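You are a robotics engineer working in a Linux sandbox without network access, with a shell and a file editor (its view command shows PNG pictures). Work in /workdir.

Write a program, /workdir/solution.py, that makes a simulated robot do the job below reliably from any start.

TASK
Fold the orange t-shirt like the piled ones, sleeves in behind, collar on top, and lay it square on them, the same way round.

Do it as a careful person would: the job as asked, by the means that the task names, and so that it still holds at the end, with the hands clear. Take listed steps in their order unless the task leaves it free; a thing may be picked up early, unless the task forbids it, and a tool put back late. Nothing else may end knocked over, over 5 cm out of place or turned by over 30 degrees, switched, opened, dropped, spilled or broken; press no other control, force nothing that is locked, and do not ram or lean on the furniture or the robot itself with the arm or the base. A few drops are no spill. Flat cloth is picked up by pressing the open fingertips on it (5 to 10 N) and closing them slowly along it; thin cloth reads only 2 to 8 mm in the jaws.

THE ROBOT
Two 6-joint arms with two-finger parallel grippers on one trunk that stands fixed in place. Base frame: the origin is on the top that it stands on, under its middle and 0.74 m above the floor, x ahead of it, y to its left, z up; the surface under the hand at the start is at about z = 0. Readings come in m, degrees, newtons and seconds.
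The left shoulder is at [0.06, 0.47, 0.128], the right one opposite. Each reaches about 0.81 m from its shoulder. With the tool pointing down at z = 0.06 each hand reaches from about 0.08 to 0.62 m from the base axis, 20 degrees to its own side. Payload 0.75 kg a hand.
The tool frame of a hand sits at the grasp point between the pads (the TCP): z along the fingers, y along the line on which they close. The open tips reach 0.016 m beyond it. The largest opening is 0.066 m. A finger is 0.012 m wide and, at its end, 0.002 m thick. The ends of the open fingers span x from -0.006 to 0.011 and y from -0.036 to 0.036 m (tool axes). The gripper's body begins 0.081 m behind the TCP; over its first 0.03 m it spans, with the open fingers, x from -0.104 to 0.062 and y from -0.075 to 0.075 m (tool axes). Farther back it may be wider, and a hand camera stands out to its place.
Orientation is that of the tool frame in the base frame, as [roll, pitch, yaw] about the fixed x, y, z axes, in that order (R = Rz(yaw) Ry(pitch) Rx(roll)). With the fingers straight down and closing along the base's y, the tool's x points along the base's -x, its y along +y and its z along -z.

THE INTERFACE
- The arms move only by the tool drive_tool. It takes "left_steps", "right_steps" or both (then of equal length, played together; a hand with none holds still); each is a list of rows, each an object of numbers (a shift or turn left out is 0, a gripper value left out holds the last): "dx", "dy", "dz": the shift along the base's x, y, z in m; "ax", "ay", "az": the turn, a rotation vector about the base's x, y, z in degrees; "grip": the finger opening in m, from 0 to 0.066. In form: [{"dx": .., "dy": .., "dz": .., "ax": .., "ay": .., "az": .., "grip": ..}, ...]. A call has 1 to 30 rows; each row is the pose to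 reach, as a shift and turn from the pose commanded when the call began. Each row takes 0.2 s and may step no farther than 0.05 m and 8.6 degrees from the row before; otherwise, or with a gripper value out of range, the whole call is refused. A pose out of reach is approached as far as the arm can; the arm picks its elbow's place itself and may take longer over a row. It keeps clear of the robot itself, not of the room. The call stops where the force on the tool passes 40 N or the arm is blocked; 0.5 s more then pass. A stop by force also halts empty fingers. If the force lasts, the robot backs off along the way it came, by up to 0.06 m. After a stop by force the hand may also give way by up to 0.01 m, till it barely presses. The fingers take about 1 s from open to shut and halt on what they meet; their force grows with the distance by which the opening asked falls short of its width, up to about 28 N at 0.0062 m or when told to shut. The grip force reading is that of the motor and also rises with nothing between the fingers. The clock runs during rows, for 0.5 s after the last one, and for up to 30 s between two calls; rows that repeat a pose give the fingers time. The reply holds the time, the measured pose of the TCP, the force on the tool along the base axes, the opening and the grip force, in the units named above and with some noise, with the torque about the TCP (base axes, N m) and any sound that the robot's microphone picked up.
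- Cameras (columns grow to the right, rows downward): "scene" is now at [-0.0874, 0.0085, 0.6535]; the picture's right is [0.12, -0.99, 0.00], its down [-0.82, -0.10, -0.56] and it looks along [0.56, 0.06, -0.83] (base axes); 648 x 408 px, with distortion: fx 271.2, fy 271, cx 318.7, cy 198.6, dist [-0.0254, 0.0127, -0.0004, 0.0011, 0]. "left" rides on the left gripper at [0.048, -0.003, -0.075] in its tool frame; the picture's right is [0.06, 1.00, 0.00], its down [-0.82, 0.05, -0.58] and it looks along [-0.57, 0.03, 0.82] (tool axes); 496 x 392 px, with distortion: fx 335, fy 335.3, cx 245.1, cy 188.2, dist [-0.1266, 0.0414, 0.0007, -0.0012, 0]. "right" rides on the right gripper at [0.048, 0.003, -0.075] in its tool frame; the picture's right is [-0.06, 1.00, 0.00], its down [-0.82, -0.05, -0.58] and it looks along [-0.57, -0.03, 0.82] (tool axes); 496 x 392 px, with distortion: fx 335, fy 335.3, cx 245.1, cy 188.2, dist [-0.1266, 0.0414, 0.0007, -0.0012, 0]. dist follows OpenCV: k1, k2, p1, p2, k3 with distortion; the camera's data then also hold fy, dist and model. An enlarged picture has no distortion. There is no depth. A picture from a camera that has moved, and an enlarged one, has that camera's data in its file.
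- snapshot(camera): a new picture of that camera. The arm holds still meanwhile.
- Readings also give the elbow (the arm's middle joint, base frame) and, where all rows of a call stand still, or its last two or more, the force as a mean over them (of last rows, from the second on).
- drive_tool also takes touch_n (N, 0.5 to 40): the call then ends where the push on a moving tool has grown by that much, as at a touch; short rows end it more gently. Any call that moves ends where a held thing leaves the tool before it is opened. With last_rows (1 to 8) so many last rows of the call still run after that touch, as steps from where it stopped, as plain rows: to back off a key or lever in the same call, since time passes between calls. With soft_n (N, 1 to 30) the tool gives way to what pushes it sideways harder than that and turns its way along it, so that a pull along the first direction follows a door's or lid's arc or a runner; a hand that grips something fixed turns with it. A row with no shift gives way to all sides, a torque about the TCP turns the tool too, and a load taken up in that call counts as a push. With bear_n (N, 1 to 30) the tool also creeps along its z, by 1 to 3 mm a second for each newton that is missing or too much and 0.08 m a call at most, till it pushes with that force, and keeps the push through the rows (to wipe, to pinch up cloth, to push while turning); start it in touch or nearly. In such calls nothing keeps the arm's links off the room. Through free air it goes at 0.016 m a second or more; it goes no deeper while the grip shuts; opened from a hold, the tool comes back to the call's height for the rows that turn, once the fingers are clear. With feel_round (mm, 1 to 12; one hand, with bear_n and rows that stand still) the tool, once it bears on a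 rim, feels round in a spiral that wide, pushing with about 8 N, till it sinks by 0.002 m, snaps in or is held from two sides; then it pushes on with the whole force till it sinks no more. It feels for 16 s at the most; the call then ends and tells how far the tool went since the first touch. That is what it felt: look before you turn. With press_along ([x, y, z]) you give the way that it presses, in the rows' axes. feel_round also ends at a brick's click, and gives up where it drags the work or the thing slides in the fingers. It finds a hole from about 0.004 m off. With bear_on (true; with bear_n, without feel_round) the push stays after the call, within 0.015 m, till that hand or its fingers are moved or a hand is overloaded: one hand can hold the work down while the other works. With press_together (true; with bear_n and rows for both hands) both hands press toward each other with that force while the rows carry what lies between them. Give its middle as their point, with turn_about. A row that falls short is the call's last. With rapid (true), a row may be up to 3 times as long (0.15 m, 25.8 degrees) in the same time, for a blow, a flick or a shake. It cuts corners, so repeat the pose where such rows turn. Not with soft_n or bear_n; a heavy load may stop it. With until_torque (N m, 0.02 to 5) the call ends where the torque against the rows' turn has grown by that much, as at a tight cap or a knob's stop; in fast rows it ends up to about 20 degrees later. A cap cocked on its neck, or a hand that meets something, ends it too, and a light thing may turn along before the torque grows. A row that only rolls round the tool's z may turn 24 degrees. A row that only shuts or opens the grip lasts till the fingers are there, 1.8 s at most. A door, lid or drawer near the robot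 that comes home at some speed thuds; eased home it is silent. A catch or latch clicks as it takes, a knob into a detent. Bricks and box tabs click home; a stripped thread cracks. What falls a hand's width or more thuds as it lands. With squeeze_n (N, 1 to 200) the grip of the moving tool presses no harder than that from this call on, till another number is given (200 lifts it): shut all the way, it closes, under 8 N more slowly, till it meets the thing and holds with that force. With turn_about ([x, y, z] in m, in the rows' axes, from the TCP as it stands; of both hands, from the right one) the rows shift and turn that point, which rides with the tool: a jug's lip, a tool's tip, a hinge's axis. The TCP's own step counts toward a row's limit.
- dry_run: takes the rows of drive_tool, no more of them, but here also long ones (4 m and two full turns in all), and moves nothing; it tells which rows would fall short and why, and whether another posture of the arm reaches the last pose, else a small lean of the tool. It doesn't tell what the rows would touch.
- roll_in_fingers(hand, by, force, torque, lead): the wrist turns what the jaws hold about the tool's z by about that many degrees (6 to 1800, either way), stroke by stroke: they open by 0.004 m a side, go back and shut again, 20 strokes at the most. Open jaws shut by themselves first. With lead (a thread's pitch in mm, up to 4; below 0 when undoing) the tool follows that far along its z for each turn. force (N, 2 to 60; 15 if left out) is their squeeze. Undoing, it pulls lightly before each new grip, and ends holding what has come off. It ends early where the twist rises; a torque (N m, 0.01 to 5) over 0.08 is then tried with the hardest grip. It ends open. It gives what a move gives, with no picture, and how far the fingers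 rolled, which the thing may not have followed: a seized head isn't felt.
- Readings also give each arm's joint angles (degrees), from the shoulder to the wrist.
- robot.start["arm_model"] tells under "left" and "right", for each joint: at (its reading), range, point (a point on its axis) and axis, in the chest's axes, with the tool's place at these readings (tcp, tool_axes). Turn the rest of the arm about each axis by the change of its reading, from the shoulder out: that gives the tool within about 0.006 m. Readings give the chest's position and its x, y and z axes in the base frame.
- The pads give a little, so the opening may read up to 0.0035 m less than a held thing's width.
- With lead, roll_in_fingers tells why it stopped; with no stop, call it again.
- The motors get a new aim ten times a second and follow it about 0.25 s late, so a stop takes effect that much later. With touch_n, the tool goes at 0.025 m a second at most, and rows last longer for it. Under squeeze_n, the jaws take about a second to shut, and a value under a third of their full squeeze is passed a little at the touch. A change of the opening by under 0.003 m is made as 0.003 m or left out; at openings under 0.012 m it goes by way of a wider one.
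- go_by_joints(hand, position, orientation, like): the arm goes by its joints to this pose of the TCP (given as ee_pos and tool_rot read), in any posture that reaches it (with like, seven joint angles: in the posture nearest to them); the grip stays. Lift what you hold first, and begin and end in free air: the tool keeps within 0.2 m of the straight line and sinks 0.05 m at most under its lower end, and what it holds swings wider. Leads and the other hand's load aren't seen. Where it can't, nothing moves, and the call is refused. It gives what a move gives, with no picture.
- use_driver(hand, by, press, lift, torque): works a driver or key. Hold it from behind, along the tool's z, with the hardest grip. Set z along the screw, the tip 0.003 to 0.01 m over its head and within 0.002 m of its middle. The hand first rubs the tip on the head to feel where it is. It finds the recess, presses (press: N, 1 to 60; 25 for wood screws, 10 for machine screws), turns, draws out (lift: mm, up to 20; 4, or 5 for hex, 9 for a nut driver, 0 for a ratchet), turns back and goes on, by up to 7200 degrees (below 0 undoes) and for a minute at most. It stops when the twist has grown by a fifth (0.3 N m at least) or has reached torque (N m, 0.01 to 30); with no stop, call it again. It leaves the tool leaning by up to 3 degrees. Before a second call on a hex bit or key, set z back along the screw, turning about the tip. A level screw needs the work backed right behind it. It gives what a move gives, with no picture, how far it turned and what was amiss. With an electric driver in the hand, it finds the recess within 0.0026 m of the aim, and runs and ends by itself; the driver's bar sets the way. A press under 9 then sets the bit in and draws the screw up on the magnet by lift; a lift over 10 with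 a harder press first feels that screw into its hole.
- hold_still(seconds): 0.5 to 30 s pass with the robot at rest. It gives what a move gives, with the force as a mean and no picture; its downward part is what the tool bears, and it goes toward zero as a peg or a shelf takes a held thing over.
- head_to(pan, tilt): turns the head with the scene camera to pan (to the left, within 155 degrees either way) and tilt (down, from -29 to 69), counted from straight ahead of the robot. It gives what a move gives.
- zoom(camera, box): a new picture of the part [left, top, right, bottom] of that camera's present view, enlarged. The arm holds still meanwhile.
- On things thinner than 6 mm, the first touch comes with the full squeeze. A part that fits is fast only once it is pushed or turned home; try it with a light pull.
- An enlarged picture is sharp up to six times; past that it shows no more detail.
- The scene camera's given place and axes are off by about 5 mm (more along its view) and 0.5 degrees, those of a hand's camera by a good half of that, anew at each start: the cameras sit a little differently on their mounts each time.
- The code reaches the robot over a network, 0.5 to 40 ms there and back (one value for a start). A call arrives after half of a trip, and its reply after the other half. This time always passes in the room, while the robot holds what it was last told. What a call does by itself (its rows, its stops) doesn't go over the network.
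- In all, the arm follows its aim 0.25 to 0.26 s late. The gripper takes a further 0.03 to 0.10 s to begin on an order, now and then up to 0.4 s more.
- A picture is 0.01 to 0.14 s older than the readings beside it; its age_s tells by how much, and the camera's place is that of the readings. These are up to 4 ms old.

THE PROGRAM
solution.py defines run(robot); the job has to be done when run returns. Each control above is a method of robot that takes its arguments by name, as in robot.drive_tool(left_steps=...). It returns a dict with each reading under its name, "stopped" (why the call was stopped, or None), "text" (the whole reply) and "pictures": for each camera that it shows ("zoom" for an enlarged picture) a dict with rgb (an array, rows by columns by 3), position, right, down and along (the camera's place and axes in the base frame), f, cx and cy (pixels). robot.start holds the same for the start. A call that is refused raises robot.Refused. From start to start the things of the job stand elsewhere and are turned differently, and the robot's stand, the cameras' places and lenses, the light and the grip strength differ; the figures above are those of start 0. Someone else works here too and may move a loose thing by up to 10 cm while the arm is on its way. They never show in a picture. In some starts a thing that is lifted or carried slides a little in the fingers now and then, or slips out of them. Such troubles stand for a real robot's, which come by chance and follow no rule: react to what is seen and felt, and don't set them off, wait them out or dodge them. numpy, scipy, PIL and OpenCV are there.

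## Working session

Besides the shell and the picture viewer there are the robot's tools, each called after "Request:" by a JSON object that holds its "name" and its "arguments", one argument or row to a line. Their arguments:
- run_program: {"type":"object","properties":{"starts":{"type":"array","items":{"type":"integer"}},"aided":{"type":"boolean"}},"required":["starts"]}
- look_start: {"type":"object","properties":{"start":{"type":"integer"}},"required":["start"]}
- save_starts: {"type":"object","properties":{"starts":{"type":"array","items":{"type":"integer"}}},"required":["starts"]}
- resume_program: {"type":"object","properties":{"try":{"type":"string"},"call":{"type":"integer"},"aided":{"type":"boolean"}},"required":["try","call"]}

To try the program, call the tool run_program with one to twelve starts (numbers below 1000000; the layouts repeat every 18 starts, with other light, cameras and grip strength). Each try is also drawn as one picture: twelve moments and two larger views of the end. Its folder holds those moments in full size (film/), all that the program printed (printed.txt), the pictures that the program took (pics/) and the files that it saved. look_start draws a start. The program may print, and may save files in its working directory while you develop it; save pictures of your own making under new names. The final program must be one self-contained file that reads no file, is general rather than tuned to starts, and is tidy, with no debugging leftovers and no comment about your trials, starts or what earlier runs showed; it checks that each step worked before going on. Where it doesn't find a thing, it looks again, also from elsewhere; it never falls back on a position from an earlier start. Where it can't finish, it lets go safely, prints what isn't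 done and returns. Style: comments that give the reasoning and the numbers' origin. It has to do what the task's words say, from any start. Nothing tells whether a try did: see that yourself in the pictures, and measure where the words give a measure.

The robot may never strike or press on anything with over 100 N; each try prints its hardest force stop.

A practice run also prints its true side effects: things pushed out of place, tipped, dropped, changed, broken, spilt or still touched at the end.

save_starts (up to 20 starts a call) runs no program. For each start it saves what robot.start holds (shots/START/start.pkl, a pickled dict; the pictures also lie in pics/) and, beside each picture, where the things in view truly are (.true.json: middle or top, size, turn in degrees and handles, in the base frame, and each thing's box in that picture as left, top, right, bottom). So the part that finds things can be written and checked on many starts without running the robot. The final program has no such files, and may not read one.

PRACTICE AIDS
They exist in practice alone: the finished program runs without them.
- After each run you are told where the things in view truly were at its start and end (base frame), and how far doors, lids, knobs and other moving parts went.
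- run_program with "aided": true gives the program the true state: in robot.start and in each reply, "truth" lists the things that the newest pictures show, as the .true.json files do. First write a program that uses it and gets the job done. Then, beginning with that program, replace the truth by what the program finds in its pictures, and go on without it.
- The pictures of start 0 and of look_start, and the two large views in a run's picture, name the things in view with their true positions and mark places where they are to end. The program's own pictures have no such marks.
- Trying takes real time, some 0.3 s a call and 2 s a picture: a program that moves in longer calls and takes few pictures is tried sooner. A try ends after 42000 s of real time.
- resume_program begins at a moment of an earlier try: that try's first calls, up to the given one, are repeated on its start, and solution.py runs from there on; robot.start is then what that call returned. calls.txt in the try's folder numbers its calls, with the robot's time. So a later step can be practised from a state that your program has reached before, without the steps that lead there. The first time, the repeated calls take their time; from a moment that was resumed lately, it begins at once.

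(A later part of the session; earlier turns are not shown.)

```bash
cd /workdir; for n in 0 1 2 3 6 8 9 13 17; do echo "=== $n"; grep -v '^ *[0-9]* ' runs/009_start$n/log.txt | cut -c1-230; grep -E '^ +[a-z>]' runs/009_start$n/log.txt | cut -c1-200 | grep -v aim; done | head -330
```

```text
=== 0
{'pinch_n': 2.0, 'pinch_w': 0.04, 'stop': 0.055, 'far_u': 0.31, 'apex': 0.3, 'back': 0.17, 'span': 0.6, 'lean': 20}
pile Frame([ 0.385 -0.595], -8.9) 1.0 [([0.38, -0.591, 0.029], -9.0), ([0.394, -0.602, 0.009], -11.0)]
pile Frame([ 0.384 -0.595], -9.0) 1.0 [([0.38, -0.591, 0.029], -9.0), ([0.394, -0.602, 0.009], -11.0)]
pile Frame([0.414 0.034], -28.6) 0.09171597633136094 []
pile Frame([ 0.352 -0.267], 14.7) 1.0 [([0.347, -0.267, 0.029], 15.0), ([0.361, -0.262, 0.009], 12.0)]
  shove Frame([ 0.384 -0.595], -9.0) Frame([ 0.365 -0.21 ], 3.0) [0. 1.] 0.039787817860164776
  shove Frame([0.414 0.034], -28.6) Frame([ 0.384 -0.595], -9.0) [-0. -1.] 0.06834131984544765
      > right hand out of reach, approached as far as the arm can: row 16 (row 16: the arm is stretched; short by 0.049 m and 7.0 degrees)
      > right hand out of reach, approached as far as the arm can: row 1 (row 1: the arm is stretched; short by 0.002 m and 0.0 degrees)
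=== 1
{'pinch_n': 2.0, 'pinch_w': 0.04, 'stop': 0.14, 'far_u': 0.31, 'apex': 0.3, 'back': 0.17, 'span': 0.6, 'lean': 20}
pile Frame([ 0.39  -0.645], 18.5) 1.0 [([0.381, -0.633, 0.029], 19.0), ([0.396, -0.637, 0.009], 16.0)]
loose Frame([ 0.314 -0.217], -10.2) 1.0
loose Frame([0.303 0.014], -18.4) 1.0
Shape Frame([0.369 0.002], 0.3) length 0.661 widths 0.431 0.398 collar->low 0.162 ->high 0.269 notch 0.031 area 0.284
Shape Frame([ 0.387 -0.   ], -1.4) length 0.658 widths 0.383 0.382 collar->low 0.115 ->high 0.268 notch 0.030 area 0.262
Shape Frame([0.356 0.23 ], -5.4) length 0.658 widths 0.305 0.264 collar->low 0.138 ->high 0.167 notch 0.034 area 0.183
Shape Frame([0.36  0.043], -5.3) length 0.382 widths 0.305 0.299 collar->low 0.134 ->high 0.171 notch 0.029 area 0.112
Shape Frame([0.346 0.151], 100.9) length 0.401 widths 0.296 0.290 collar->low 0.124 ->high 0.172 notch 0.027 area 0.115
pile Frame([ 0.389 -0.644], 18.6) 1.0 [([0.381, -0.633, 0.029], 19.0), ([0.396, -0.637, 0.009], 16.0)]
pile Frame([ 0.386 -0.51 ], 41.8) 0.7118155619596542 [([0.38, -0.495, 0.029], 43.0), ([0.384, -0.522, 0.009], 32.0)]
Shape Frame([0.346 0.151], 100.9) length 0.401 widths 0.296 0.290 collar->low 0.124 ->high 0.172 notch 0.026 area 0.115
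pile Frame([ 0.371 -0.432], -62.3) 0.2651646447140381 [([0.38, -0.495, 0.029], 43.0), ([0.384, -0.522, 0.009], 32.0)]
pile Frame([ 0.371 -0.431], -62.2) 0.2690972222222222 [([0.38, -0.495, 0.029], 43.0), ([0.384, -0.522, 0.009], 32.0)]
  pinch 2.0 0.0034
  sleeve sticks out 0.03744816885905162 at 0.19199173706495087
  flap {'left': np.float64(0.12803795684762193), 'right': np.float64(0.07178905326195542)} {'left': np.float64(-121.4050567421591), 'right': 0.0}
  widths [-0.16 -0.2  -0.24 -0.28 -0.32 -0.36 -0.4  -0.44 -0.48] [0.295 0.295 0.295 0.297 0.295 0.297 0.299 0.299 0.297]
  end left None
  end right None
  shove Frame([ 0.389 -0.644], 18.6) Frame([ 0.365 -0.21 ], 20.0) [0. 1.] -0.040470918390967114
      > stops so far: 1, the hardest at 47 N
      > stops so far: 2, the hardest at 47 N
      > stops so far: 2, the hardest at 47 N
  goal {'left': array([0.13255682, 0.12188937]), 'right': array([ 0.12953058, -0.12186582])} 0.33641374249743494
      > stops so far: 2, the hardest at 47 N
      > stops so far: 2, the hardest at 47 N
      > stops so far: 2, the hardest at 47 N
      > stops so far: 2, the hardest at 47 N
      > stops so far: 2, the hardest at 47 N
      > stops so far: 2, the hardest at 47 N
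      > left hand out of reach, approached as far as the arm can: row 8 (row 8: the arm is stretched; short by 0.02 m and 2.0 degrees) stops so far: 2, the hardest at 47 N
      > left hand out of reach, approached as far as the arm can: row 1 (row 1: the arm is stretched; short by 0.02 m and 2.0 degrees) stops so far: 2, the hardest at 47 N
      > left hand out of reach, approached as far as the arm can: row 11 (row 11: the arm is stretched; short by 0.007 m and 1.0 degrees) stops so far: 2, the hardest at 47 N
      > left hand out of reach, approached as far as the arm can: row 3 (row 3: the arm is stretched; short by 0.019 m and 1.0 degrees) stops so far: 2, the hardest at 47 N
      > stops so far: 2, the hardest at 47 N
      > stops so far: 2, the hardest at 47 N
      > stops so far: 2, the hardest at 47 N
  shove Frame([ 0.371 -0.432], -62.3) Frame([ 0.389 -0.644], 18.6) [-0. -1.] 0.14100000000000001
      > right hand out of reach, approached as far as the arm can: row 21 (row 21: joint 6 at its end (1 is at the shoulder); short by 0.021 m and 8.0 degrees) stops so far: 2, the hardest at 47 N
      > stops so far: 2, the hardest at 47 N
      > stops so far: 2, the hardest at 47 N
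      > right hand out of reach, approached as far as the arm can: row 1 (row 1: joint 6 at its end (1 is at the shoulder); short by 0.011 m and 7.0 degrees) stops so far: 2, the hardest at 47 N
      > right hand out of reach, approached as far as the arm can: row 9 (row 9: the arm would meet the robot's body; short by 0.015 m and 3.0 degrees) stops so far: 2, the hardest at 47 N
      > stops so far: 2, the hardest at 47 N
=== 2
{'pinch_n': 2.5, 'pinch_w': 0.04, 'stop': 0.055, 'far_u': 0.31, 'apex': 0.3, 'back': 0.17, 'span': 0.6, 'lean': 20}
pile Frame([ 0.435 -0.572], 1.7) 1.0 [([0.439, -0.581, 0.029], 2.0), ([0.456, -0.587, 0.009], -1.0)]
loose Frame([ 0.347 -0.148], 3.4) 1.0
loose Frame([0.3  0.01], -17.9) 1.0
Shape Frame([0.355 0.018], -0.4) length 0.683 widths 0.433 0.400 collar->low 0.168 ->high 0.265 notch 0.019 area 0.291
Shape Frame([0.382 0.026], -7.8) length 0.650 widths 0.299 0.388 collar->low 0.019 ->high 0.280 notch 0.020 area 0.251
Shape Frame([0.347 0.225], -1.7) length 0.612 widths 0.401 0.222 collar->low 0.226 ->high 0.175 notch 0.005 area 0.183
Shape Frame([0.351 0.097], -2.6) length 0.398 widths 0.444 0.253 collar->low 0.144 ->high 0.300 notch 0.019 area 0.138
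Shape Frame([0.349 0.193], 83.0) length 0.390 widths 0.396 0.241 collar->low 0.128 ->high 0.268 notch 0.009 area 0.131
pile Frame([ 0.435 -0.572], 1.8) 1.0 [([0.439, -0.581, 0.029], 2.0), ([0.456, -0.587, 0.009], -1.0)]
pile Frame([ 0.39  -0.209], 11.9) 1.0 []
Shape Frame([0.349 0.193], 82.7) length 0.392 widths 0.398 0.238 collar->low 0.129 ->high 0.269 notch 0.011 area 0.131
pile Frame([ 0.398 -0.195], -29.7) 0.2576419213973799 []
pile Frame([ 0.384 -0.524], 11.2) 0.5538847117794486 [([0.394, -0.52, 0.029], 24.0), ([0.405, -0.51, 0.009], 22.0)]
  pinch 2.5 0.0026
  sleeve sticks out 0.024296177324211504 at 0.25010065256116853
  flap {'left': np.float64(0.03396639830525103), 'right': np.float64(0.09523949475363774)} {'left': np.float64(-138.74978865174057), 'right': 0.0}
  widths [-0.16 -0.2  -0.24 -0.28 -0.32 -0.36 -0.4  -0.44] [0.356 0.328 0.317 0.302 0.286 0.29  0.294 0.295]
      > left hand out of reach, approached as far as the arm can: row 15 (row 15: the arm can't take that pose from this posture; short by 0.008 m and 3.0 degrees)
  end left None
  end right None
  shove Frame([ 0.435 -0.572], 1.8) Frame([ 0.365 -0.21 ], 13.8) [0. 1.] 0.033709423884973194
  goal {'left': array([0.07023308, 0.16050084]), 'right': array([ 0.11493368, -0.16740501])} 0.29335319199024534
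  shove Frame([ 0.398 -0.195], -29.7) Frame([ 0.435 -0.572], 1.8) [-0. -1.] 0.1212856939653936
      > right hand out of reach, approached as far as the arm can: row 1 (row 1: joint 6 at its end (1 is at the shoulder); short by 0.0 m and 0.0 degrees)
      > right hand out of reach, approached as far as the arm can: row 1 (row 1: joint 6 at its end (1 is at the shoulder); short by 0.0 m and 0.0 degrees)
      > right hand out of reach, approached as far as the arm can: row 1 (row 1: joint 6 at its end (1 is at the shoulder); short by 0.0 m and 0.0 degrees)
      > right hand out of reach, approached as far as the arm can: row 1 (row 1: joint 6 at its end (1 is at the shoulder); short by 0.0 m and 0.0 degrees)
      > right hand out of reach, approached as far as the arm can: row 1 (row 1: joint 6 at its end (1 is at the shoulder); short by 0.02 m and 6.0 degrees)
=== 3
{'pinch_n': 2.0, 'pinch_w': 0.04, 'stop': 0.055, 'far_u': 0.35, 'apex': 0.38, 'back': 0.1, 'span': 0.6, 'lean': 20}
pile Frame([ 0.464 -0.651], 9.9) 1.0 [([0.452, -0.654, 0.029], 10.0), ([0.468, -0.65, 0.009], 7.0)]
loose Frame([ 0.356 -0.241], -15.9) 1.0
loose Frame([0.305 0.011], -17.8) 1.0
Shape Frame([0.363 0.027], -0.3) length 0.693 widths 0.420 0.393 collar->low 0.166 ->high 0.253 notch 0.019 area 0.289
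Shape Frame([0.388 0.039], -9.9) length 0.633 widths 0.309 0.392 collar->low 0.016 ->high 0.293 notch 0.021 area 0.243
Shape Frame([0.351 0.227], 1.7) length 0.594 widths 0.337 0.262 collar->low 0.201 ->high 0.136 notch 0.002 area 0.174
Traceback (most recent call last):
sol.Failed: missed

  pinch 2.0 0.0042
  sleeve sticks out 0.017553641335142756 at 0.2840590070983056
  flap {'left': np.float64(0.06886923548992407), 'right': np.float64(0.08851382793470108)} {'left': np.float64(-138.29293485103318), 'right': 0.0}
  widths [-0.16 -0.2  -0.24 -0.28 -0.32 -0.36 -0.4  -0.44 -0.48] [0.303 0.281 0.275 0.284 0.29  0.293 0.297 0.299 0.299]
      > right hand out of reach, approached as far as the arm can: row 18 (row 18: joint 6 at its end (1 is at the shoulder); short by 0.004 m and 1.0 degrees)
      > right hand out of reach, approached as far as the arm can: row 1 (row 1: joint 6 at its end (1 is at the shoulder); short by 0.015 m and 4.0 degrees)
      > right hand out of reach, approached as far as the arm can: row 1 (row 1: joint 6 at its end (1 is at the shoulder); short by 0.016 m and 4.0 degrees)
    job.first_side(); job.second_side(job.sleeve()); job.halve(); job.aside(); job.fetch(); job.place(); job.restore()
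    self.grasp(grips, yaws)
    raise Failed('missed')
=== 6
{'pinch_n': 2.0, 'pinch_w': 0.04, 'stop': 0.055, 'far_u': 0.31, 'apex': 0.3, 'back': 0.17, 'span': 0.6, 'lean': 20}
pile Frame([ 0.439 -0.557], 3.3) 1.0 [([0.442, -0.564, 0.029], 4.0), ([0.458, -0.567, 0.009], 1.0)]
loose Frame([ 0.295 -0.122], -24.4) 1.0
loose Frame([0.301 0.012], -19.0) 1.0
Shape Frame([0.36  0.014], 0.4) length 0.678 widths 0.407 0.382 collar->low 0.176 ->high 0.232 notch 0.018 area 0.274
Shape Frame([0.38  0.022], -1.5) length 0.665 widths 0.351 0.339 collar->low 0.109 ->high 0.242 notch 0.018 area 0.244
Shape Frame([0.356 0.225], -2.5) length 0.667 widths 0.338 0.240 collar->low 0.152 ->high 0.186 notch 0.020 area 0.191
Shape Frame([0.335 0.021], -1.9) length 0.411 widths 0.331 0.312 collar->low 0.157 ->high 0.174 notch 0.017 area 0.128
Shape Frame([0.354 0.174], 100.4) length 0.422 widths 0.300 0.278 collar->low 0.145 ->high 0.155 notch 0.017 area 0.119
pile Frame([ 0.438 -0.557], 3.3) 1.0 [([0.442, -0.564, 0.029], 4.0), ([0.458, -0.567, 0.009], 1.0)]
pile Frame([ 0.371 -0.213], 17.6) 1.0 []
Shape Frame([0.354 0.174], 100.5) length 0.423 widths 0.300 0.279 collar->low 0.145 ->high 0.155 notch 0.019 area 0.119
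pile Frame([ 0.379 -0.208], 13.3) 0.633177570093458 []
pile Frame([ 0.439 -0.548], -1.6) 0.5970149253731343 [([0.432, -0.557, 0.029], 5.0), ([0.449, -0.555, 0.009], 2.0)]
  pinch 2.0 0.0042
  sleeve sticks out 0.022897367448824413 at 0.2543977832320595
  flap {'left': np.float64(0.12041815408400608), 'right': np.float64(0.041709712672775456)} {'left': np.float64(-120.74613969596402), 'right': 0.0}
  widths [-0.16 -0.2  -0.24 -0.28 -0.32 -0.36 -0.4  -0.44 -0.48] [0.299 0.291 0.283 0.271 0.269 0.277 0.283 0.285 0.285]
  end left None
  end right None
      > right hand out of reach, approached as far as the arm can: row 2 (row 2: the arm would meet the other arm; short by 0.012 m and 1.0 degrees)
  shove Frame([ 0.438 -0.557], 3.3) Frame([ 0.365 -0.21 ], 15.3) [0. 1.] 0.03351560440173884
  goal {'left': array([0.12236869, 0.12286483]), 'right': array([ 0.13545586, -0.12411695])} 0.34559550509616066
  shove Frame([ 0.379 -0.208], 13.3) Frame([ 0.438 -0.557], 3.3) [-0. -1.] -0.01876591972596539
=== 8
{'pinch_n': 2.0, 'pinch_w': 0.04, 'stop': 0.14, 'far_u': 0.35, 'apex': 0.26, 'back': 0.2, 'span': 0.6, 'lean': 20}
pile Frame([ 0.392 -0.572], 7.8) 1.0 [([0.399, -0.583, 0.029], 8.0), ([0.415, -0.58, 0.009], 6.0)]
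loose Frame([ 0.429 -0.22 ], 4.7) 1.0
loose Frame([0.302 0.009], -18.1) 1.0
Shape Frame([0.355 0.019], -2.3) length 0.672 widths 0.417 0.387 collar->low 0.138 ->high 0.279 notch 0.020 area 0.280
Shape Frame([0.376 0.026], -8.0) length 0.644 widths 0.308 0.387 collar->low 0.023 ->high 0.285 notch 0.020 area 0.250
Traceback (most recent call last):
sol.Failed: missed

  pinch 2.0 0.0036
  sleeve sticks out 0.04300874511587078 at 0.2448935391751512
    job.first_side(); job.second_side(job.sleeve()); job.halve(); job.aside(); job.fetch(); job.place(); job.restore()
    self.grasp(grips, yaws)
    raise Failed('missed')
=== 9
{'pinch_n': 2.0, 'pinch_w': 0.04, 'stop': 0.055, 'far_u': 0.35, 'apex': 0.3, 'back': 0.17, 'span': 0.6, 'lean': 20}
pile Frame([ 0.401 -0.557], 9.8) 1.0 [([0.395, -0.56, 0.029], 10.0), ([0.411, -0.557, 0.009], 8.0)]
loose Frame([ 0.409 -0.134], -0.3) 1.0
loose Frame([0.308 0.003], -16.6) 1.0
Shape Frame([0.368 0.034], 1.6) length 0.689 widths 0.397 0.394 collar->low 0.163 ->high 0.233 notch 0.018 area 0.285
Shape Frame([0.392 0.044], -2.8) length 0.658 widths 0.321 0.362 collar->low 0.073 ->high 0.248 notch 0.018 area 0.246
Shape Frame([0.359 0.209], -3.8) length 0.658 widths 0.311 0.260 collar->low 0.085 ->high 0.226 notch 0.019 area 0.190
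Traceback (most recent call last):
sol.Failed: missed

  pinch 2.0 0.003
  sleeve sticks out 0.031047151665014826 at 0.2547254919182902
  flap {'left': np.float64(0.1237498001259989), 'right': np.float64(0.037855875274212275)} {'left': np.float64(-119.92102717502149), 'right': 0.0}
  widths [-0.16 -0.2  -0.24 -0.28 -0.32 -0.36 -0.4  -0.44 -0.48] [0.315 0.294 0.296 0.298 0.298 0.3   0.302 0.304 0.304]
      > left hand out of reach, approached as far as the arm can: row 2 (row 2: joint 2 at its end (1 is at the shoulder); short by 0.01 m and 0.0 degrees)
      > left hand out of reach, approached as far as the arm can: row 2 (row 2: joint 2 at its end (1 is at the shoulder); short by 0.013 m and 0.0 degrees)
    job.first_side(); job.second_side(job.sleeve()); job.halve(); job.aside(); job.fetch(); job.place(); job.restore()
    self.grasp(grips, yaws)
    raise Failed('missed')
=== 13
{'pinch_n': 2.0, 'pinch_w': 0.04, 'stop': 0.055, 'far_u': 0.31, 'apex': 0.38, 'back': 0.1, 'span': 0.6, 'lean': 20}
pile Frame([ 0.371 -0.637], 5.8) 1.0 [([0.369, -0.636, 0.029], 6.0), ([0.386, -0.636, 0.009], 3.0)]
loose Frame([ 0.25 -0.19], -30.8) 1.0
loose Frame([0.299 0.016], -19.1) 1.0
Shape Frame([0.363 0.012], 1.7) length 0.692 widths 0.491 0.409 collar->low 0.216 ->high 0.275 notch 0.017 area 0.308
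Shape Frame([0.332 0.201], -11.5) length 0.678 widths 0.278 0.295 collar->low 0.208 ->high 0.070 notch 0.020 area 0.189
Shape Frame([0.317 0.061], -11.5) length 0.371 widths 0.292 0.334 collar->low 0.197 ->high 0.095 notch 0.015 area 0.108
Shape Frame([0.342 0.175], 104.0) length 0.387 widths 0.283 0.303 collar->low 0.192 ->high 0.091 notch 0.009 area 0.107
pile Frame([ 0.371 -0.637], 5.9) 1.0 [([0.369, -0.636, 0.029], 6.0), ([0.386, -0.636, 0.009], 3.0)]
pile Frame([ 0.345 -0.222], 25.5) 1.0 []
Shape Frame([0.342 0.175], 103.9) length 0.386 widths 0.282 0.303 collar->low 0.191 ->high 0.091 notch 0.009 area 0.107
pile Frame([ 0.36  -0.216], -72.9) 0.7030812324929971 []
pile Frame([ 0.36  -0.214], -73.5) 0.7050561797752809 [([0.344, -0.225, 0.029], 26.0)]
  pinch 2.0 0.0014
  sleeve sticks out 0.002629507874475893 at 0.5008785510476371
  flap {'left': np.float64(0.22084981509000162), 'right': np.float64(0.10469777805327946)} {'left': np.float64(-111.48783757283823), 'right': 0.0}
  widths [-0.16 -0.2  -0.24 -0.28 -0.32 -0.36 -0.4  -0.44 -0.48] [0.295 0.296 0.296 0.301 0.301 0.305 0.305 0.304 0.302]
  end left 0.053999999999999965
  end right 0.07999999999999999
  shove Frame([ 0.371 -0.637], 5.9) Frame([ 0.365 -0.21 ], 17.9) [0. 1.] -0.00673487313499071
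  goal {'left': array([0.13707923, 0.11455796]), 'right': array([ 0.11135164, -0.11541065])} 0.32245409457277097
  shove Frame([ 0.36  -0.216], -72.9) Frame([ 0.371 -0.637], 5.9) [-0. -1.] 0.14100000000000001
      > right hand out of reach, approached as far as the arm can: row 19 (row 19: joint 6 at its end (1 is at the shoulder); short by 0.027 m and 8.0 degrees)
      > right hand out of reach, approached as far as the arm can: row 1 (row 1: joint 6 at its end (1 is at the shoulder); short by 0.017 m and 6.0 degrees)
      > right hand out of reach, approached as far as the arm can: row 9 (row 9: the arm would meet the robot's body; short by 0.024 m and 3.0 degrees)
=== 17
{'pinch_n': 2.0, 'pinch_w': 0.04, 'stop': 0.14, 'far_u': 0.31, 'apex': 0.26, 'back': 0.2, 'span': 0.6, 'lean': 20}
pile Frame([ 0.343 -0.626], -18.6) 1.0 [([0.344, -0.62, 0.029], -18.0), ([0.355, -0.623, 0.009], -21.0)]
loose Frame([ 0.396 -0.226], -6.2) 1.0
loose Frame([0.312 0.01 ], -17.0) 1.0
Shape Frame([0.365 0.017], 0.8) length 0.693 widths 0.393 0.388 collar->low 0.142 ->high 0.251 notch 0.020 area 0.284
Shape Frame([0.387 0.024], 3.1) length 0.689 widths 0.390 0.329 collar->low 0.135 ->high 0.255 notch 0.020 area 0.253
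Shape Frame([0.37  0.207], -5.2) length 0.689 widths 0.303 0.259 collar->low 0.139 ->high 0.164 notch 0.019 area 0.190
Shape Frame([ 0.285 -0.13 ], 1.7) length 0.334 widths 0.143 0.179 collar->low 0.197 ->high -0.055 notch 0.225 area 0.093
Shape Frame([ 0.298 -0.129], 11.1) length 0.411 widths 0.165 0.313 collar->low 0.180 ->high -0.015 notch 0.219 area 0.103
pile Frame([ 0.343 -0.626], -18.7) 1.0 [([0.344, -0.62, 0.029], -18.0), ([0.355, -0.623, 0.009], -21.0)]
pile Frame([ 0.391 -0.223], 6.8) 0.8559782608695652 [([0.389, -0.222, 0.029], 8.0), ([0.403, -0.215, 0.009], 5.0)]
Traceback (most recent call last):
sol.Failed: no shirt

  pinch 2.0 0.0034
  sleeve sticks out 0.05108800517276265 at 0.2317587102249844
  flap {'left': np.float64(0.14031238145529917), 'right': np.float64(0.03464779973863652)} {'left': np.float64(-120.08373621167556), 'right': 0.0}
  widths [-0.16 -0.2  -0.24 -0.28 -0.32 -0.36 -0.4  -0.44 -0.48] [0.289 0.289 0.284 0.288 0.293 0.29  0.288 0.287 0.29 ]
      > left hand out of reach, approached as far as the arm can: row 3 (row 3: the arm can't take that pose from this posture; short by 0.02 m and 7.0 degrees)
  end left None
  end right None
      > left hand out of reach, approached as far as the arm can: row 1 (row 1: the arm can't take that pose from this posture; short by 0.03 m and 6.0 degrees)
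      > left hand out of reach, approached as far as the arm can: row 4 (row 4: joint 6 at its end (1 is at the shoulder); short by 0.023 m and 3.0 degrees)
      > left hand out of reach, approached as far as the arm can: row 1 (row 1: joint 6 at its end (1 is at the shoulder); short by 0.007 m and 3.0 degrees)
      > left hand out of reach, approached as far as the arm can: row 1 (row 1: joint 6 at its end (1 is at the shoulder); short by 0.007 m and 2.0 degrees)
      > left hand out of reach, approached as far as the arm can: row 3 (row 3: joint 6 at its end (1 is at the shoulder); short by 0.001 m and 1.0 degrees)
      > left hand out of reach, approached as far as the arm can: row 1 (row 1: joint 6 at its end (1 is at the shoulder); short by 0.008 m and 3.0 degrees)
      > left hand out of reach, approached as far as the arm can: row 2 (row 2: joint 6 at its end (1 is at the shoulder); short by 0.032 m and 4.0 degrees)
  shove Frame([ 0.343 -0.626], -18.7) Frame([ 0.365 -0.21 ], 3.0) [0. 1.] 0.05330051179678213
    job.first_side(); job.second_side(job.sleeve()); job.halve(); job.aside(); job.fetch(); job.place(); job.restore()
    shape = self.shape(200, 0.012)
    shape = Shape(*self.shirt(z), collar_about, straight)
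    raise Failed('no shirt')
```

View /workdir/runs/009_start6/film.png

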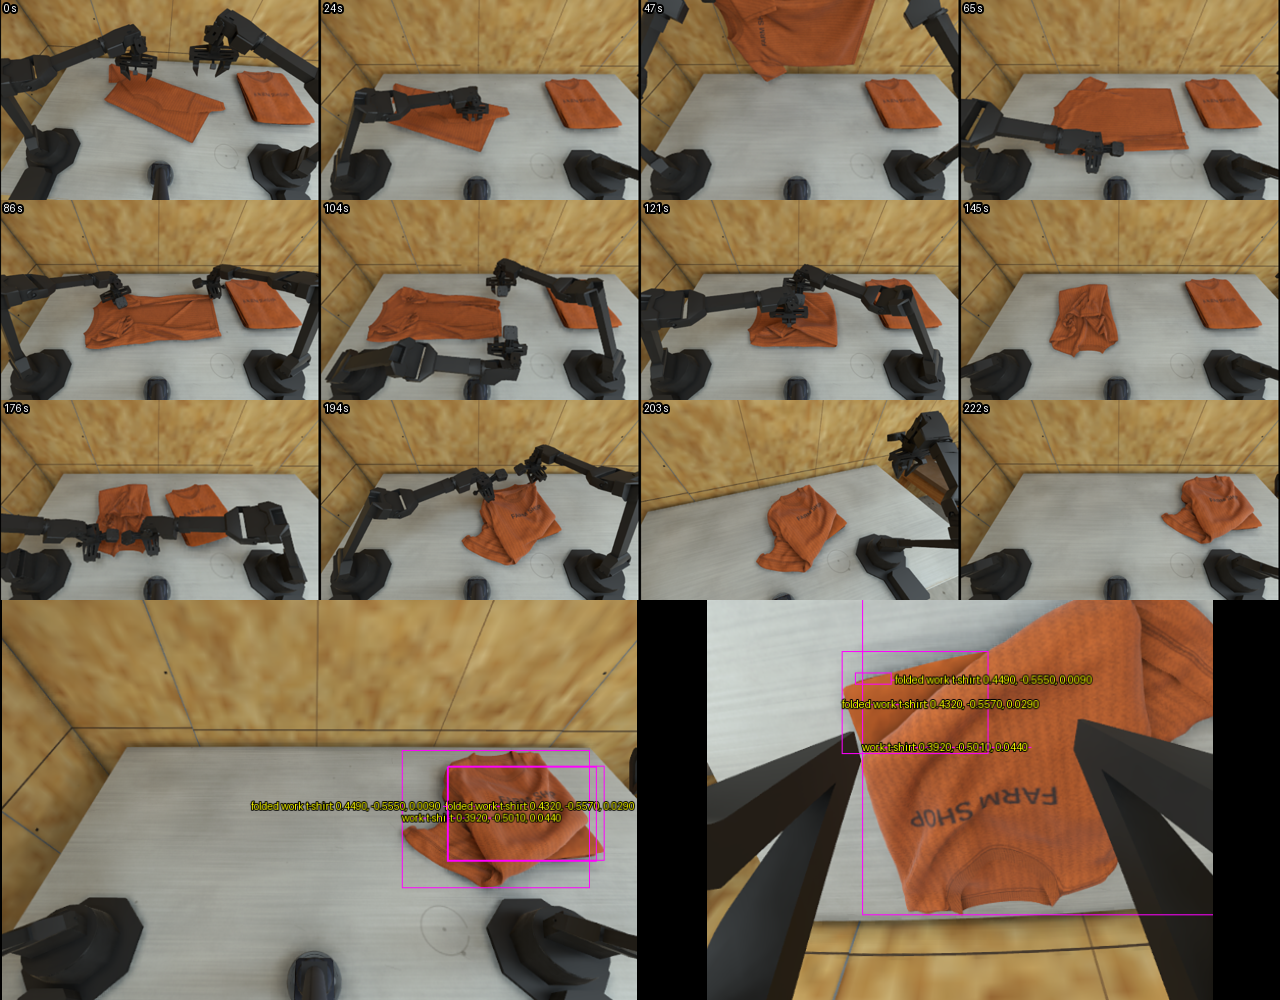

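```bash
cd /workdir && cat dev/after.py dev/grid.py dev/sheet.py && python dev/after.py 009 all 4 0.002 0.0 0.75 -0.45 0.6 0 && cp view/t.png view/t0.png && python dev/after.py 009 all 4 0.002 0.0 0.75 -0.45 0.6 1 && cp view/t.png view/t1.png
```

```text
import sys,glob,re
sys.path.insert(0,'/workdir/dev')
from util import *
# after.py runno starts|all cols res x0 x1 y0 y1 [which]: top views of the scene pictures that a Shape line follows
no=sys.argv[1]; runs=sorted(glob.glob(f'/workdir/runs/{no}_*'),key=lambda r:int(re.findall(r'start(\d+)',r)[0]))
if sys.argv[2]!='all': runs=[r for r in runs if re.findall(r'start(\d+)',r)[0] in sys.argv[2].split(',')]
cols=int(sys.argv[3]); res,x0,x1,y0,y1=map(float,sys.argv[4:9]); ims=[]
which=[int(i) for i in sys.argv[9].split(',')] if len(sys.argv)>9 else None
for r in runs:
    L=open(r+'/log.txt').read().split('\n'); fs=[f for f in sorted(glob.glob(r+'/pics/*_scene.png')) if not f.split('/')[-1].startswith('000')]
    k=-2 if no=='007' else -1; sel=[]
    for i,l in enumerate(L):
        if '[scene]' in l:
            k+=1
            if any(x.startswith(('Shape','SEE')) for x in L[i+1:i+2]): sel.append(fs[k])
    if which: sel=[sel[i] for i in which if -len(sel)<=i<len(sel)]
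    for f in sel:
        im=top(load(f),0.006,(x0,x1),(y0,y1),res); cv2.putText(im,re.findall(r'start(\d+)',r)[0]+':'+f.split('/')[-1][:3],(30,34),0,0.6,(255,0,0),2); ims.append(im)
while len(ims)%cols: ims.append(np.zeros_like(ims[0]))
cv2.imwrite('/workdir/view/t.png',np.vstack([np.hstack(ims[i:i+cols]) for i in range(0,len(ims),cols)]))
import sys,glob,cv2,numpy as np,re
# grid.py runno width filter idx,idx,... [starts]: one row per start, chosen pictures (python indices among those matching filter)
no,w,fl=sys.argv[1],int(sys.argv[2]),sys.argv[3].split(','); idx=[int(i) for i in sys.argv[4].split(',')] if sys.argv[4]!='all' else None
runs=sorted(glob.glob(f'/workdir/runs/{no}_*'),key=lambda r:int(re.findall(r'start(\d+)',r)[0]))
if len(sys.argv)>5: runs=[r for r in runs if re.findall(r'start(\d+)',r)[0] in sys.argv[5].split(',')]
h=int(w*0.64); rows=[]
for r in runs:
    fs=[f for f in sorted(glob.glob(r+'/pics/*.png')) if any(a in f.split('/')[-1] for a in fl) and not f.split('/')[-1].startswith('000')]
    if idx: fs=[fs[i] if -len(fs)<=i<len(fs) else None for i in idx]
    ims=[]
    for f in fs:
        if f is None: ims.append(np.zeros((h,w,3),np.uint8)); continue
        im=cv2.imread(f); s=min(w/im.shape[1],h/im.shape[0]); im=cv2.resize(im,None,fx=s,fy=s,interpolation=cv2.INTER_AREA)[:h,:w]
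        im=cv2.copyMakeBorder(im,0,h-im.shape[0],0,w-im.shape[1],0); cv2.putText(im,re.findall(r'start(\d+)',r)[0]+':'+f.split('/')[-1][:3],(3,14),0,0.5,(255,0,0),2); ims.append(im)
    if ims: rows.append(np.hstack(ims))
W=max(r.shape[1] for r in rows)
cv2.imwrite('/workdir/view/g.png',np.vstack([cv2.copyMakeBorder(r,0,0,0,W-r.shape[1],0) for r in rows]))
import sys,glob,cv2,numpy as np
# sheet.py run [cols] [width] [filters...]
run=glob.glob(f'/workdir/runs/{sys.argv[1]}')[0]; cols=int(sys.argv[2]); w=int(sys.argv[3]); fl=sys.argv[4:]
fs=sorted(glob.glob(run+'/pics/*.png'))
def ok(f):
    b=f.split('/')[-1]; n=int(b.split('_')[0])
    if not fl: return n>0
    for a in fl:
        if '-' in a:
            lo,hi=a.split('-')
            if int(lo)<=n<=int(hi): return True
        elif a.isdigit():
            if n==int(a): return True
        elif a in b: return True
    return False
fs=[f for f in fs if ok(f)]
h=int(w*0.66); ims=[]
for f in fs:
    im=cv2.imread(f); s=min(w/im.shape[1],h/im.shape[0]); im=cv2.resize(im,None,fx=s,fy=s,interpolation=cv2.INTER_AREA)[:h,:w]
    im=cv2.copyMakeBorder(im,0,h-im.shape[0],0,w-im.shape[1],0); cv2.putText(im,f.split('/')[-1][:-4],(3,14),0,0.5,(255,0,0),2); ims.append(im)
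while len(ims)%cols: ims.append(np.zeros_like(ims[0]))
cv2.imwrite('/workdir/view/s.png',np.vstack([np.hstack(ims[i:i+cols]) for i in range(0,len(ims),cols)]))
```

View /workdir/view/t0.png

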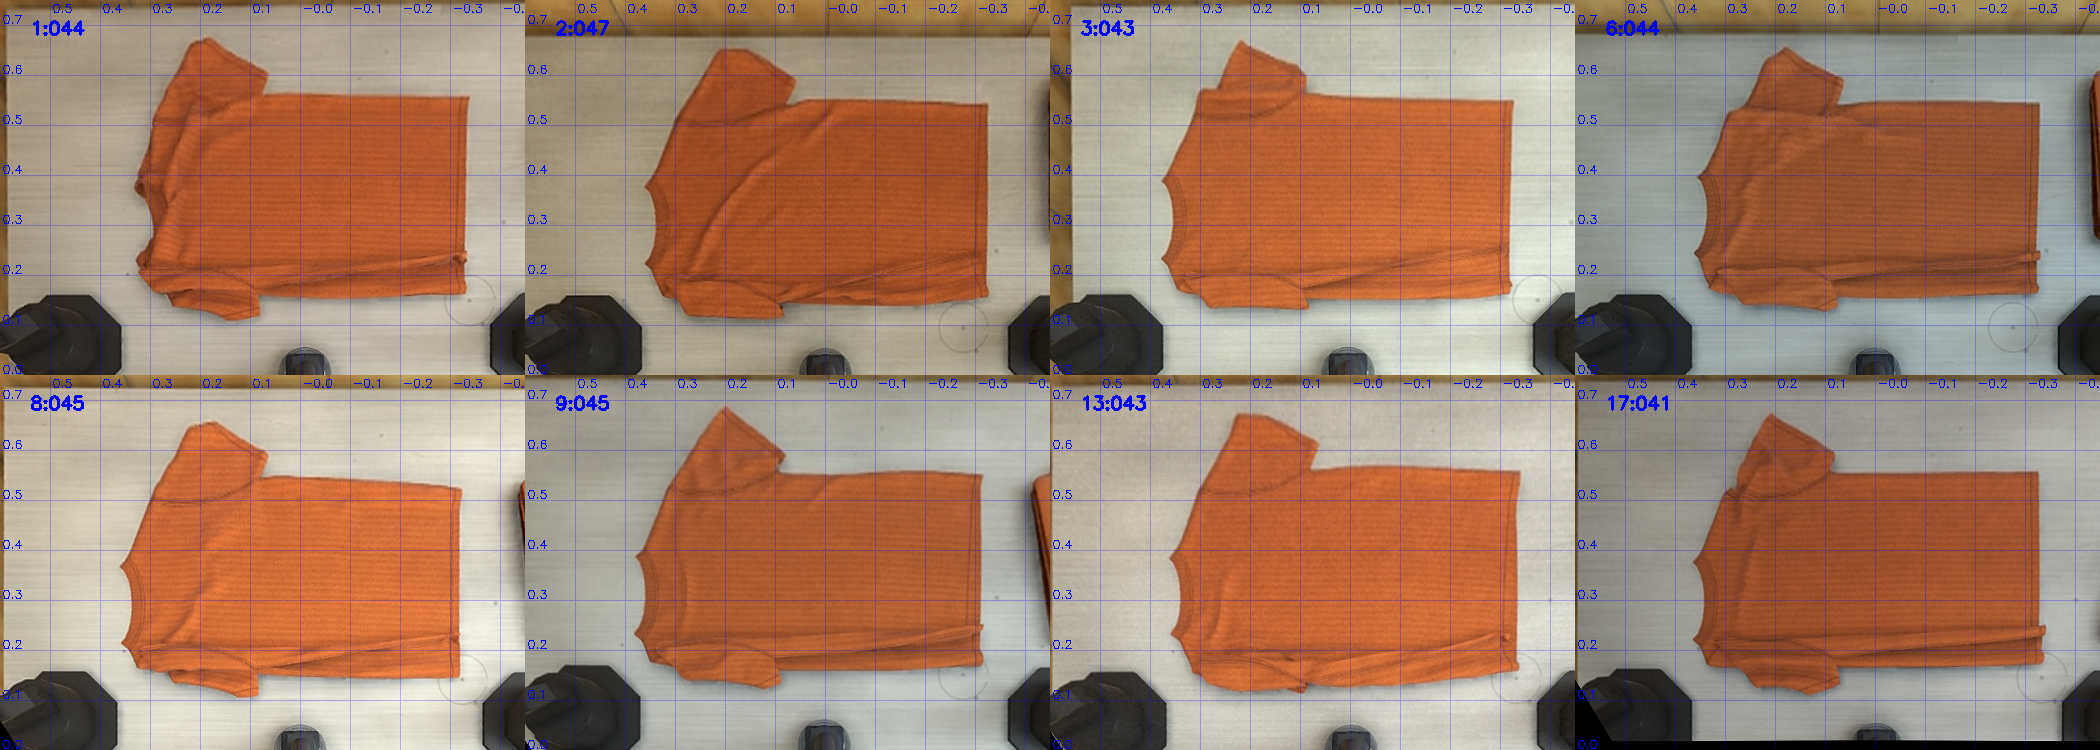

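View /workdir/view/t1.png

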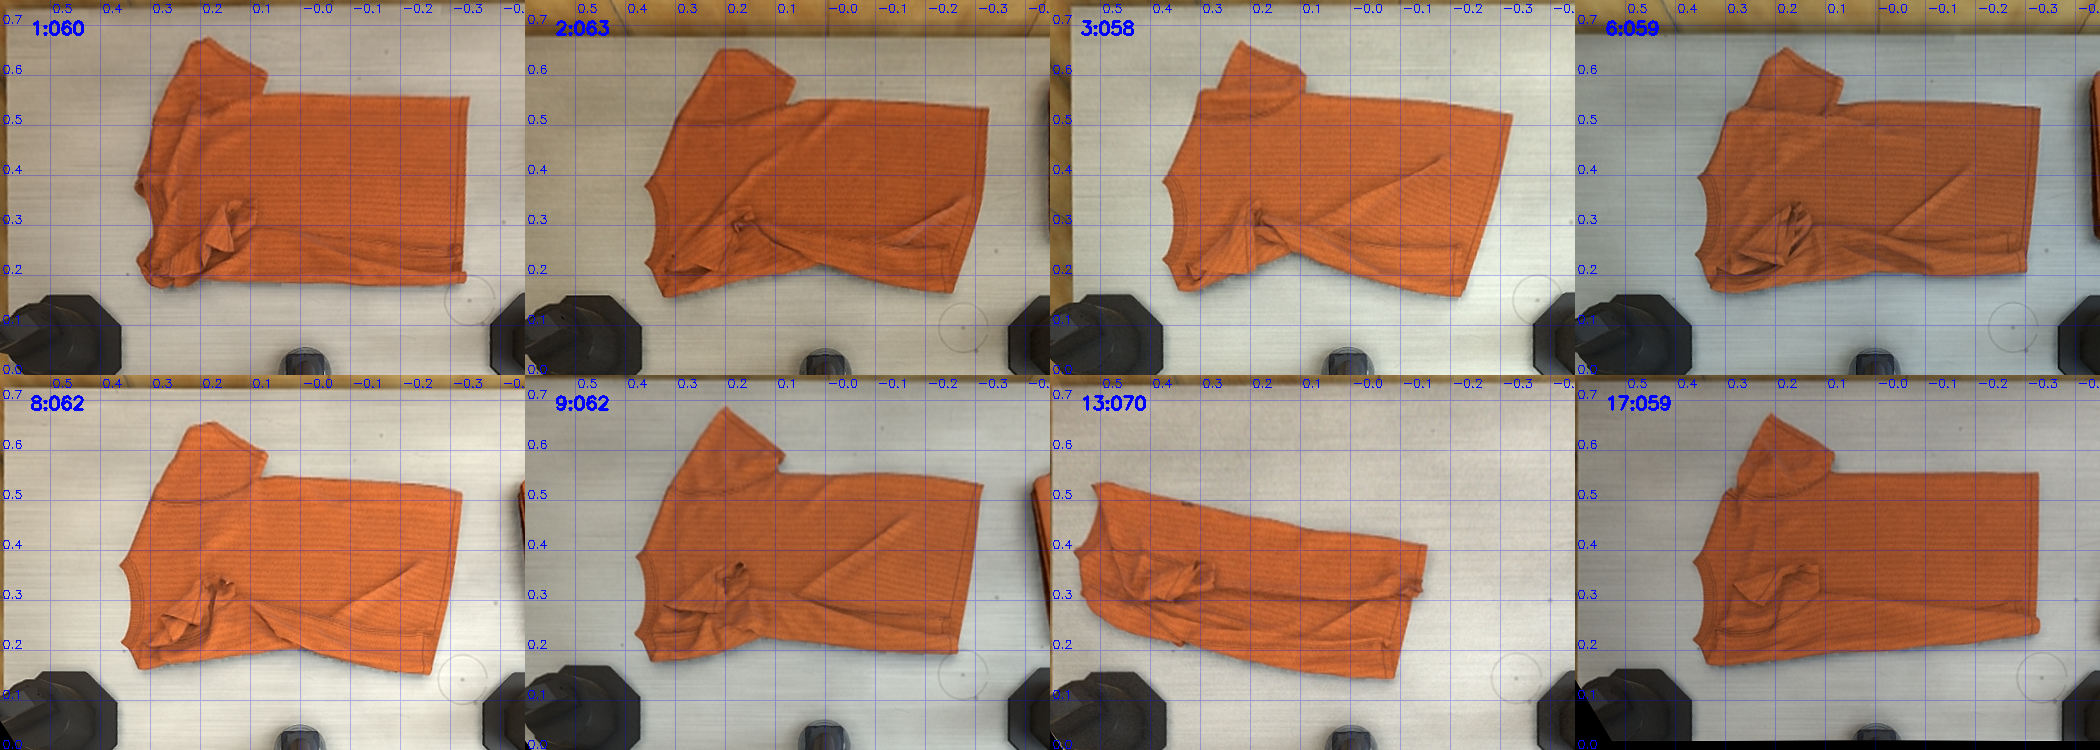

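```bash
cd /workdir && python dev/after.py 009 1,2,3,6,9,17 3 0.0016 0.05 0.65 -0.35 0.65 2 && cp view/t.png view/t0.png && python dev/after.py 009 1,2,6,13,17 4 0.002 0.0 0.65 -0.35 0.5 -3,-2 && cp view/t.png view/t1.png
```

```text
(no output)
```

View /workdir/view/t0.png

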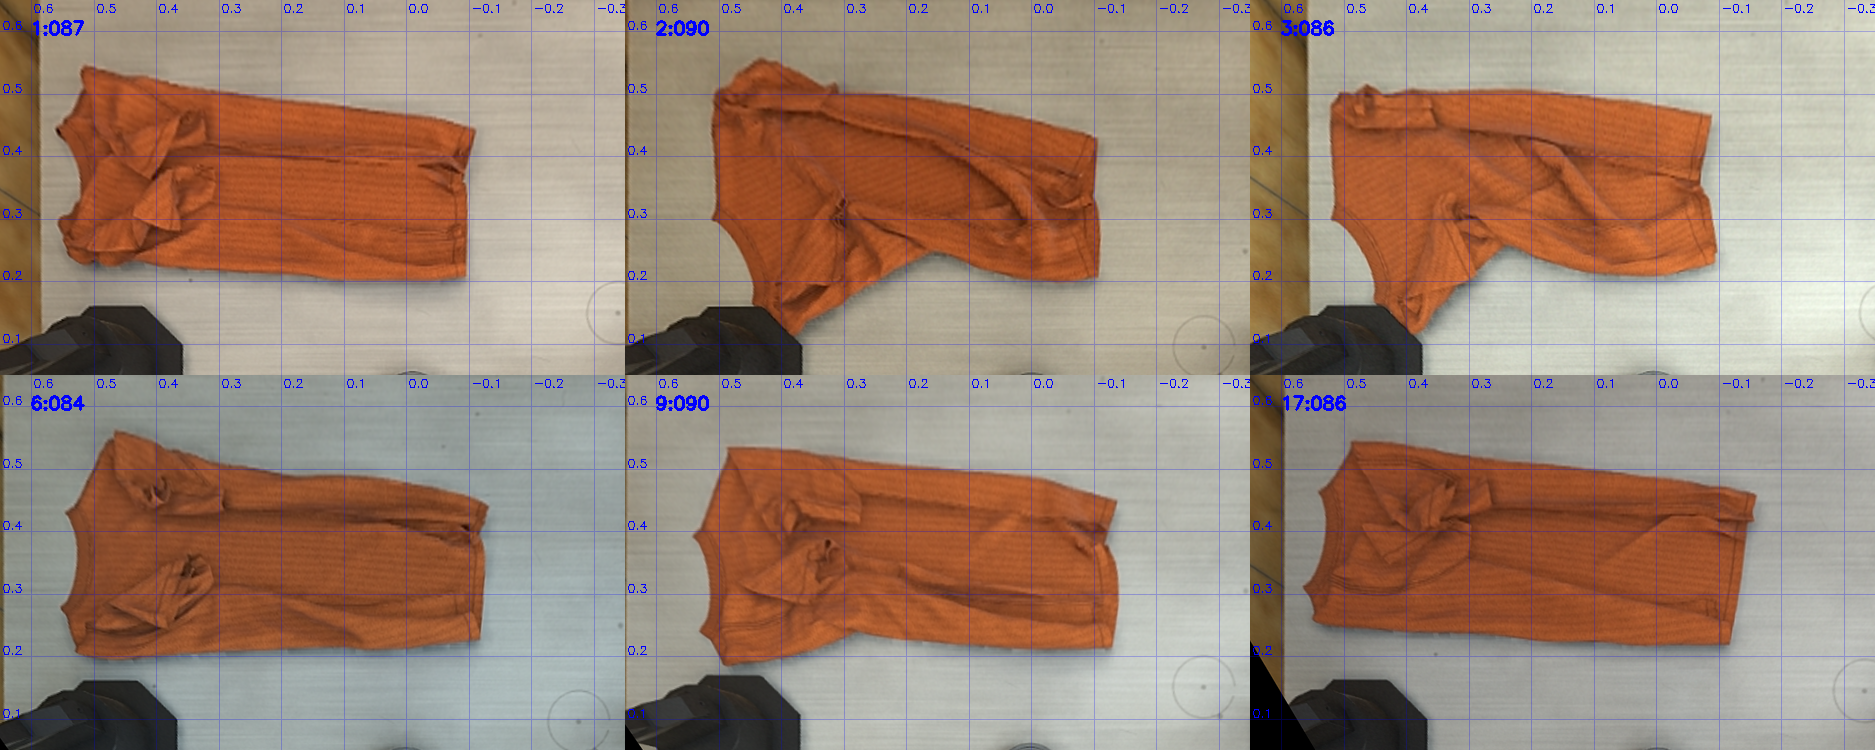

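View /workdir/view/t1.png

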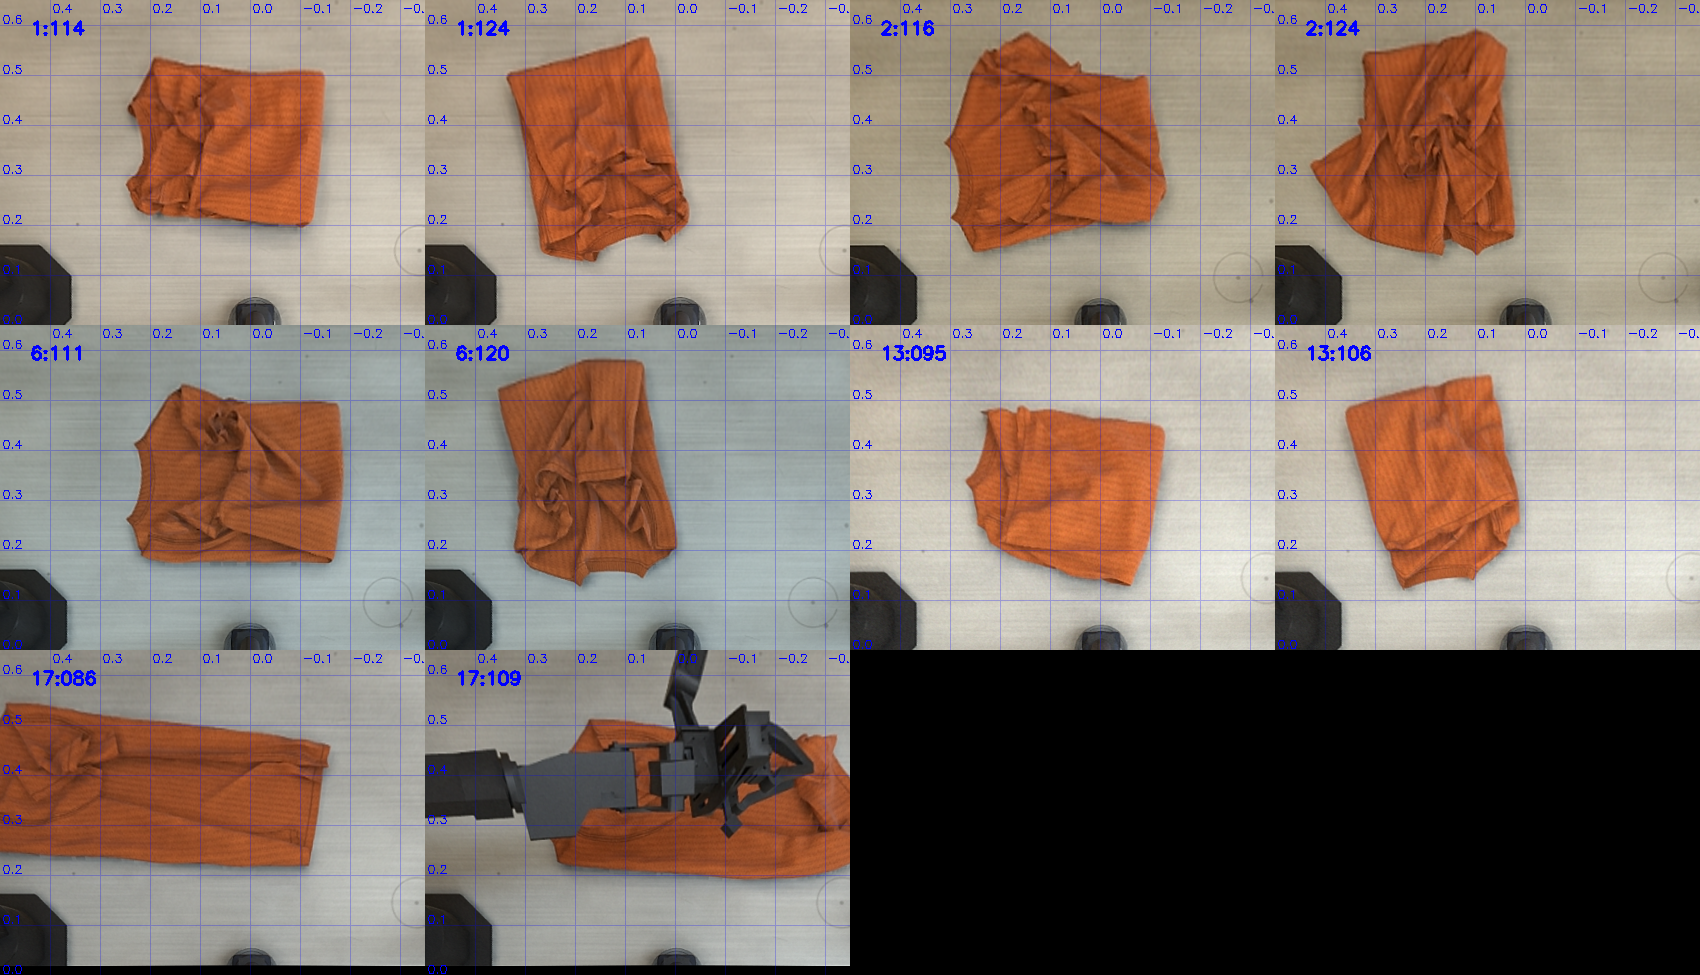

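```bash
cd /workdir && python dev/sheet.py 009_start13 5 400 scene zoom && cp view/s.png view/s0.png; grep -E "t=" runs/009_start13/log.txt | awk '{print $1,$2,$3,$4}' | awk 'NR%6==0' | tr '\n' ';'; echo; tail -3 runs/004_start0/log.txt; ls runs/004_start0 runs/009_start13
```

```text
10 slide.push_along t=16.0 (372s);18 first_side.carry t=29.8 (692s);26 first_side.grasp t=38.2 (1017s);36 first_side.park t=55.2 (1483s);45 grasp.bear t=63.9 (1602s);56 second_side.push_along t=76.5 (2039s);65 halve.grasp t=91.0 (2229s);77 halve.carry t=102.9 (2657s);85 push_along.bear t=116.0 (2925s);95 fetch.shove t=135.7 (3347s);107 place.grasp t=155.3 (3415s);116 place.carry t=169.8 (3770s);128 place.park t=182.4 (4173s);138 shove.park t=199.0 (4290s);
runs/004_start0:
calls.txt
film
film.png
pics
printed.txt
solution.py

runs/009_start13:
calls.txt
film
film.png
log.txt
pics
printed.txt
solution.pytail: cannot open 'runs/004_start0/log.txt' for reading: No such file or directory
```

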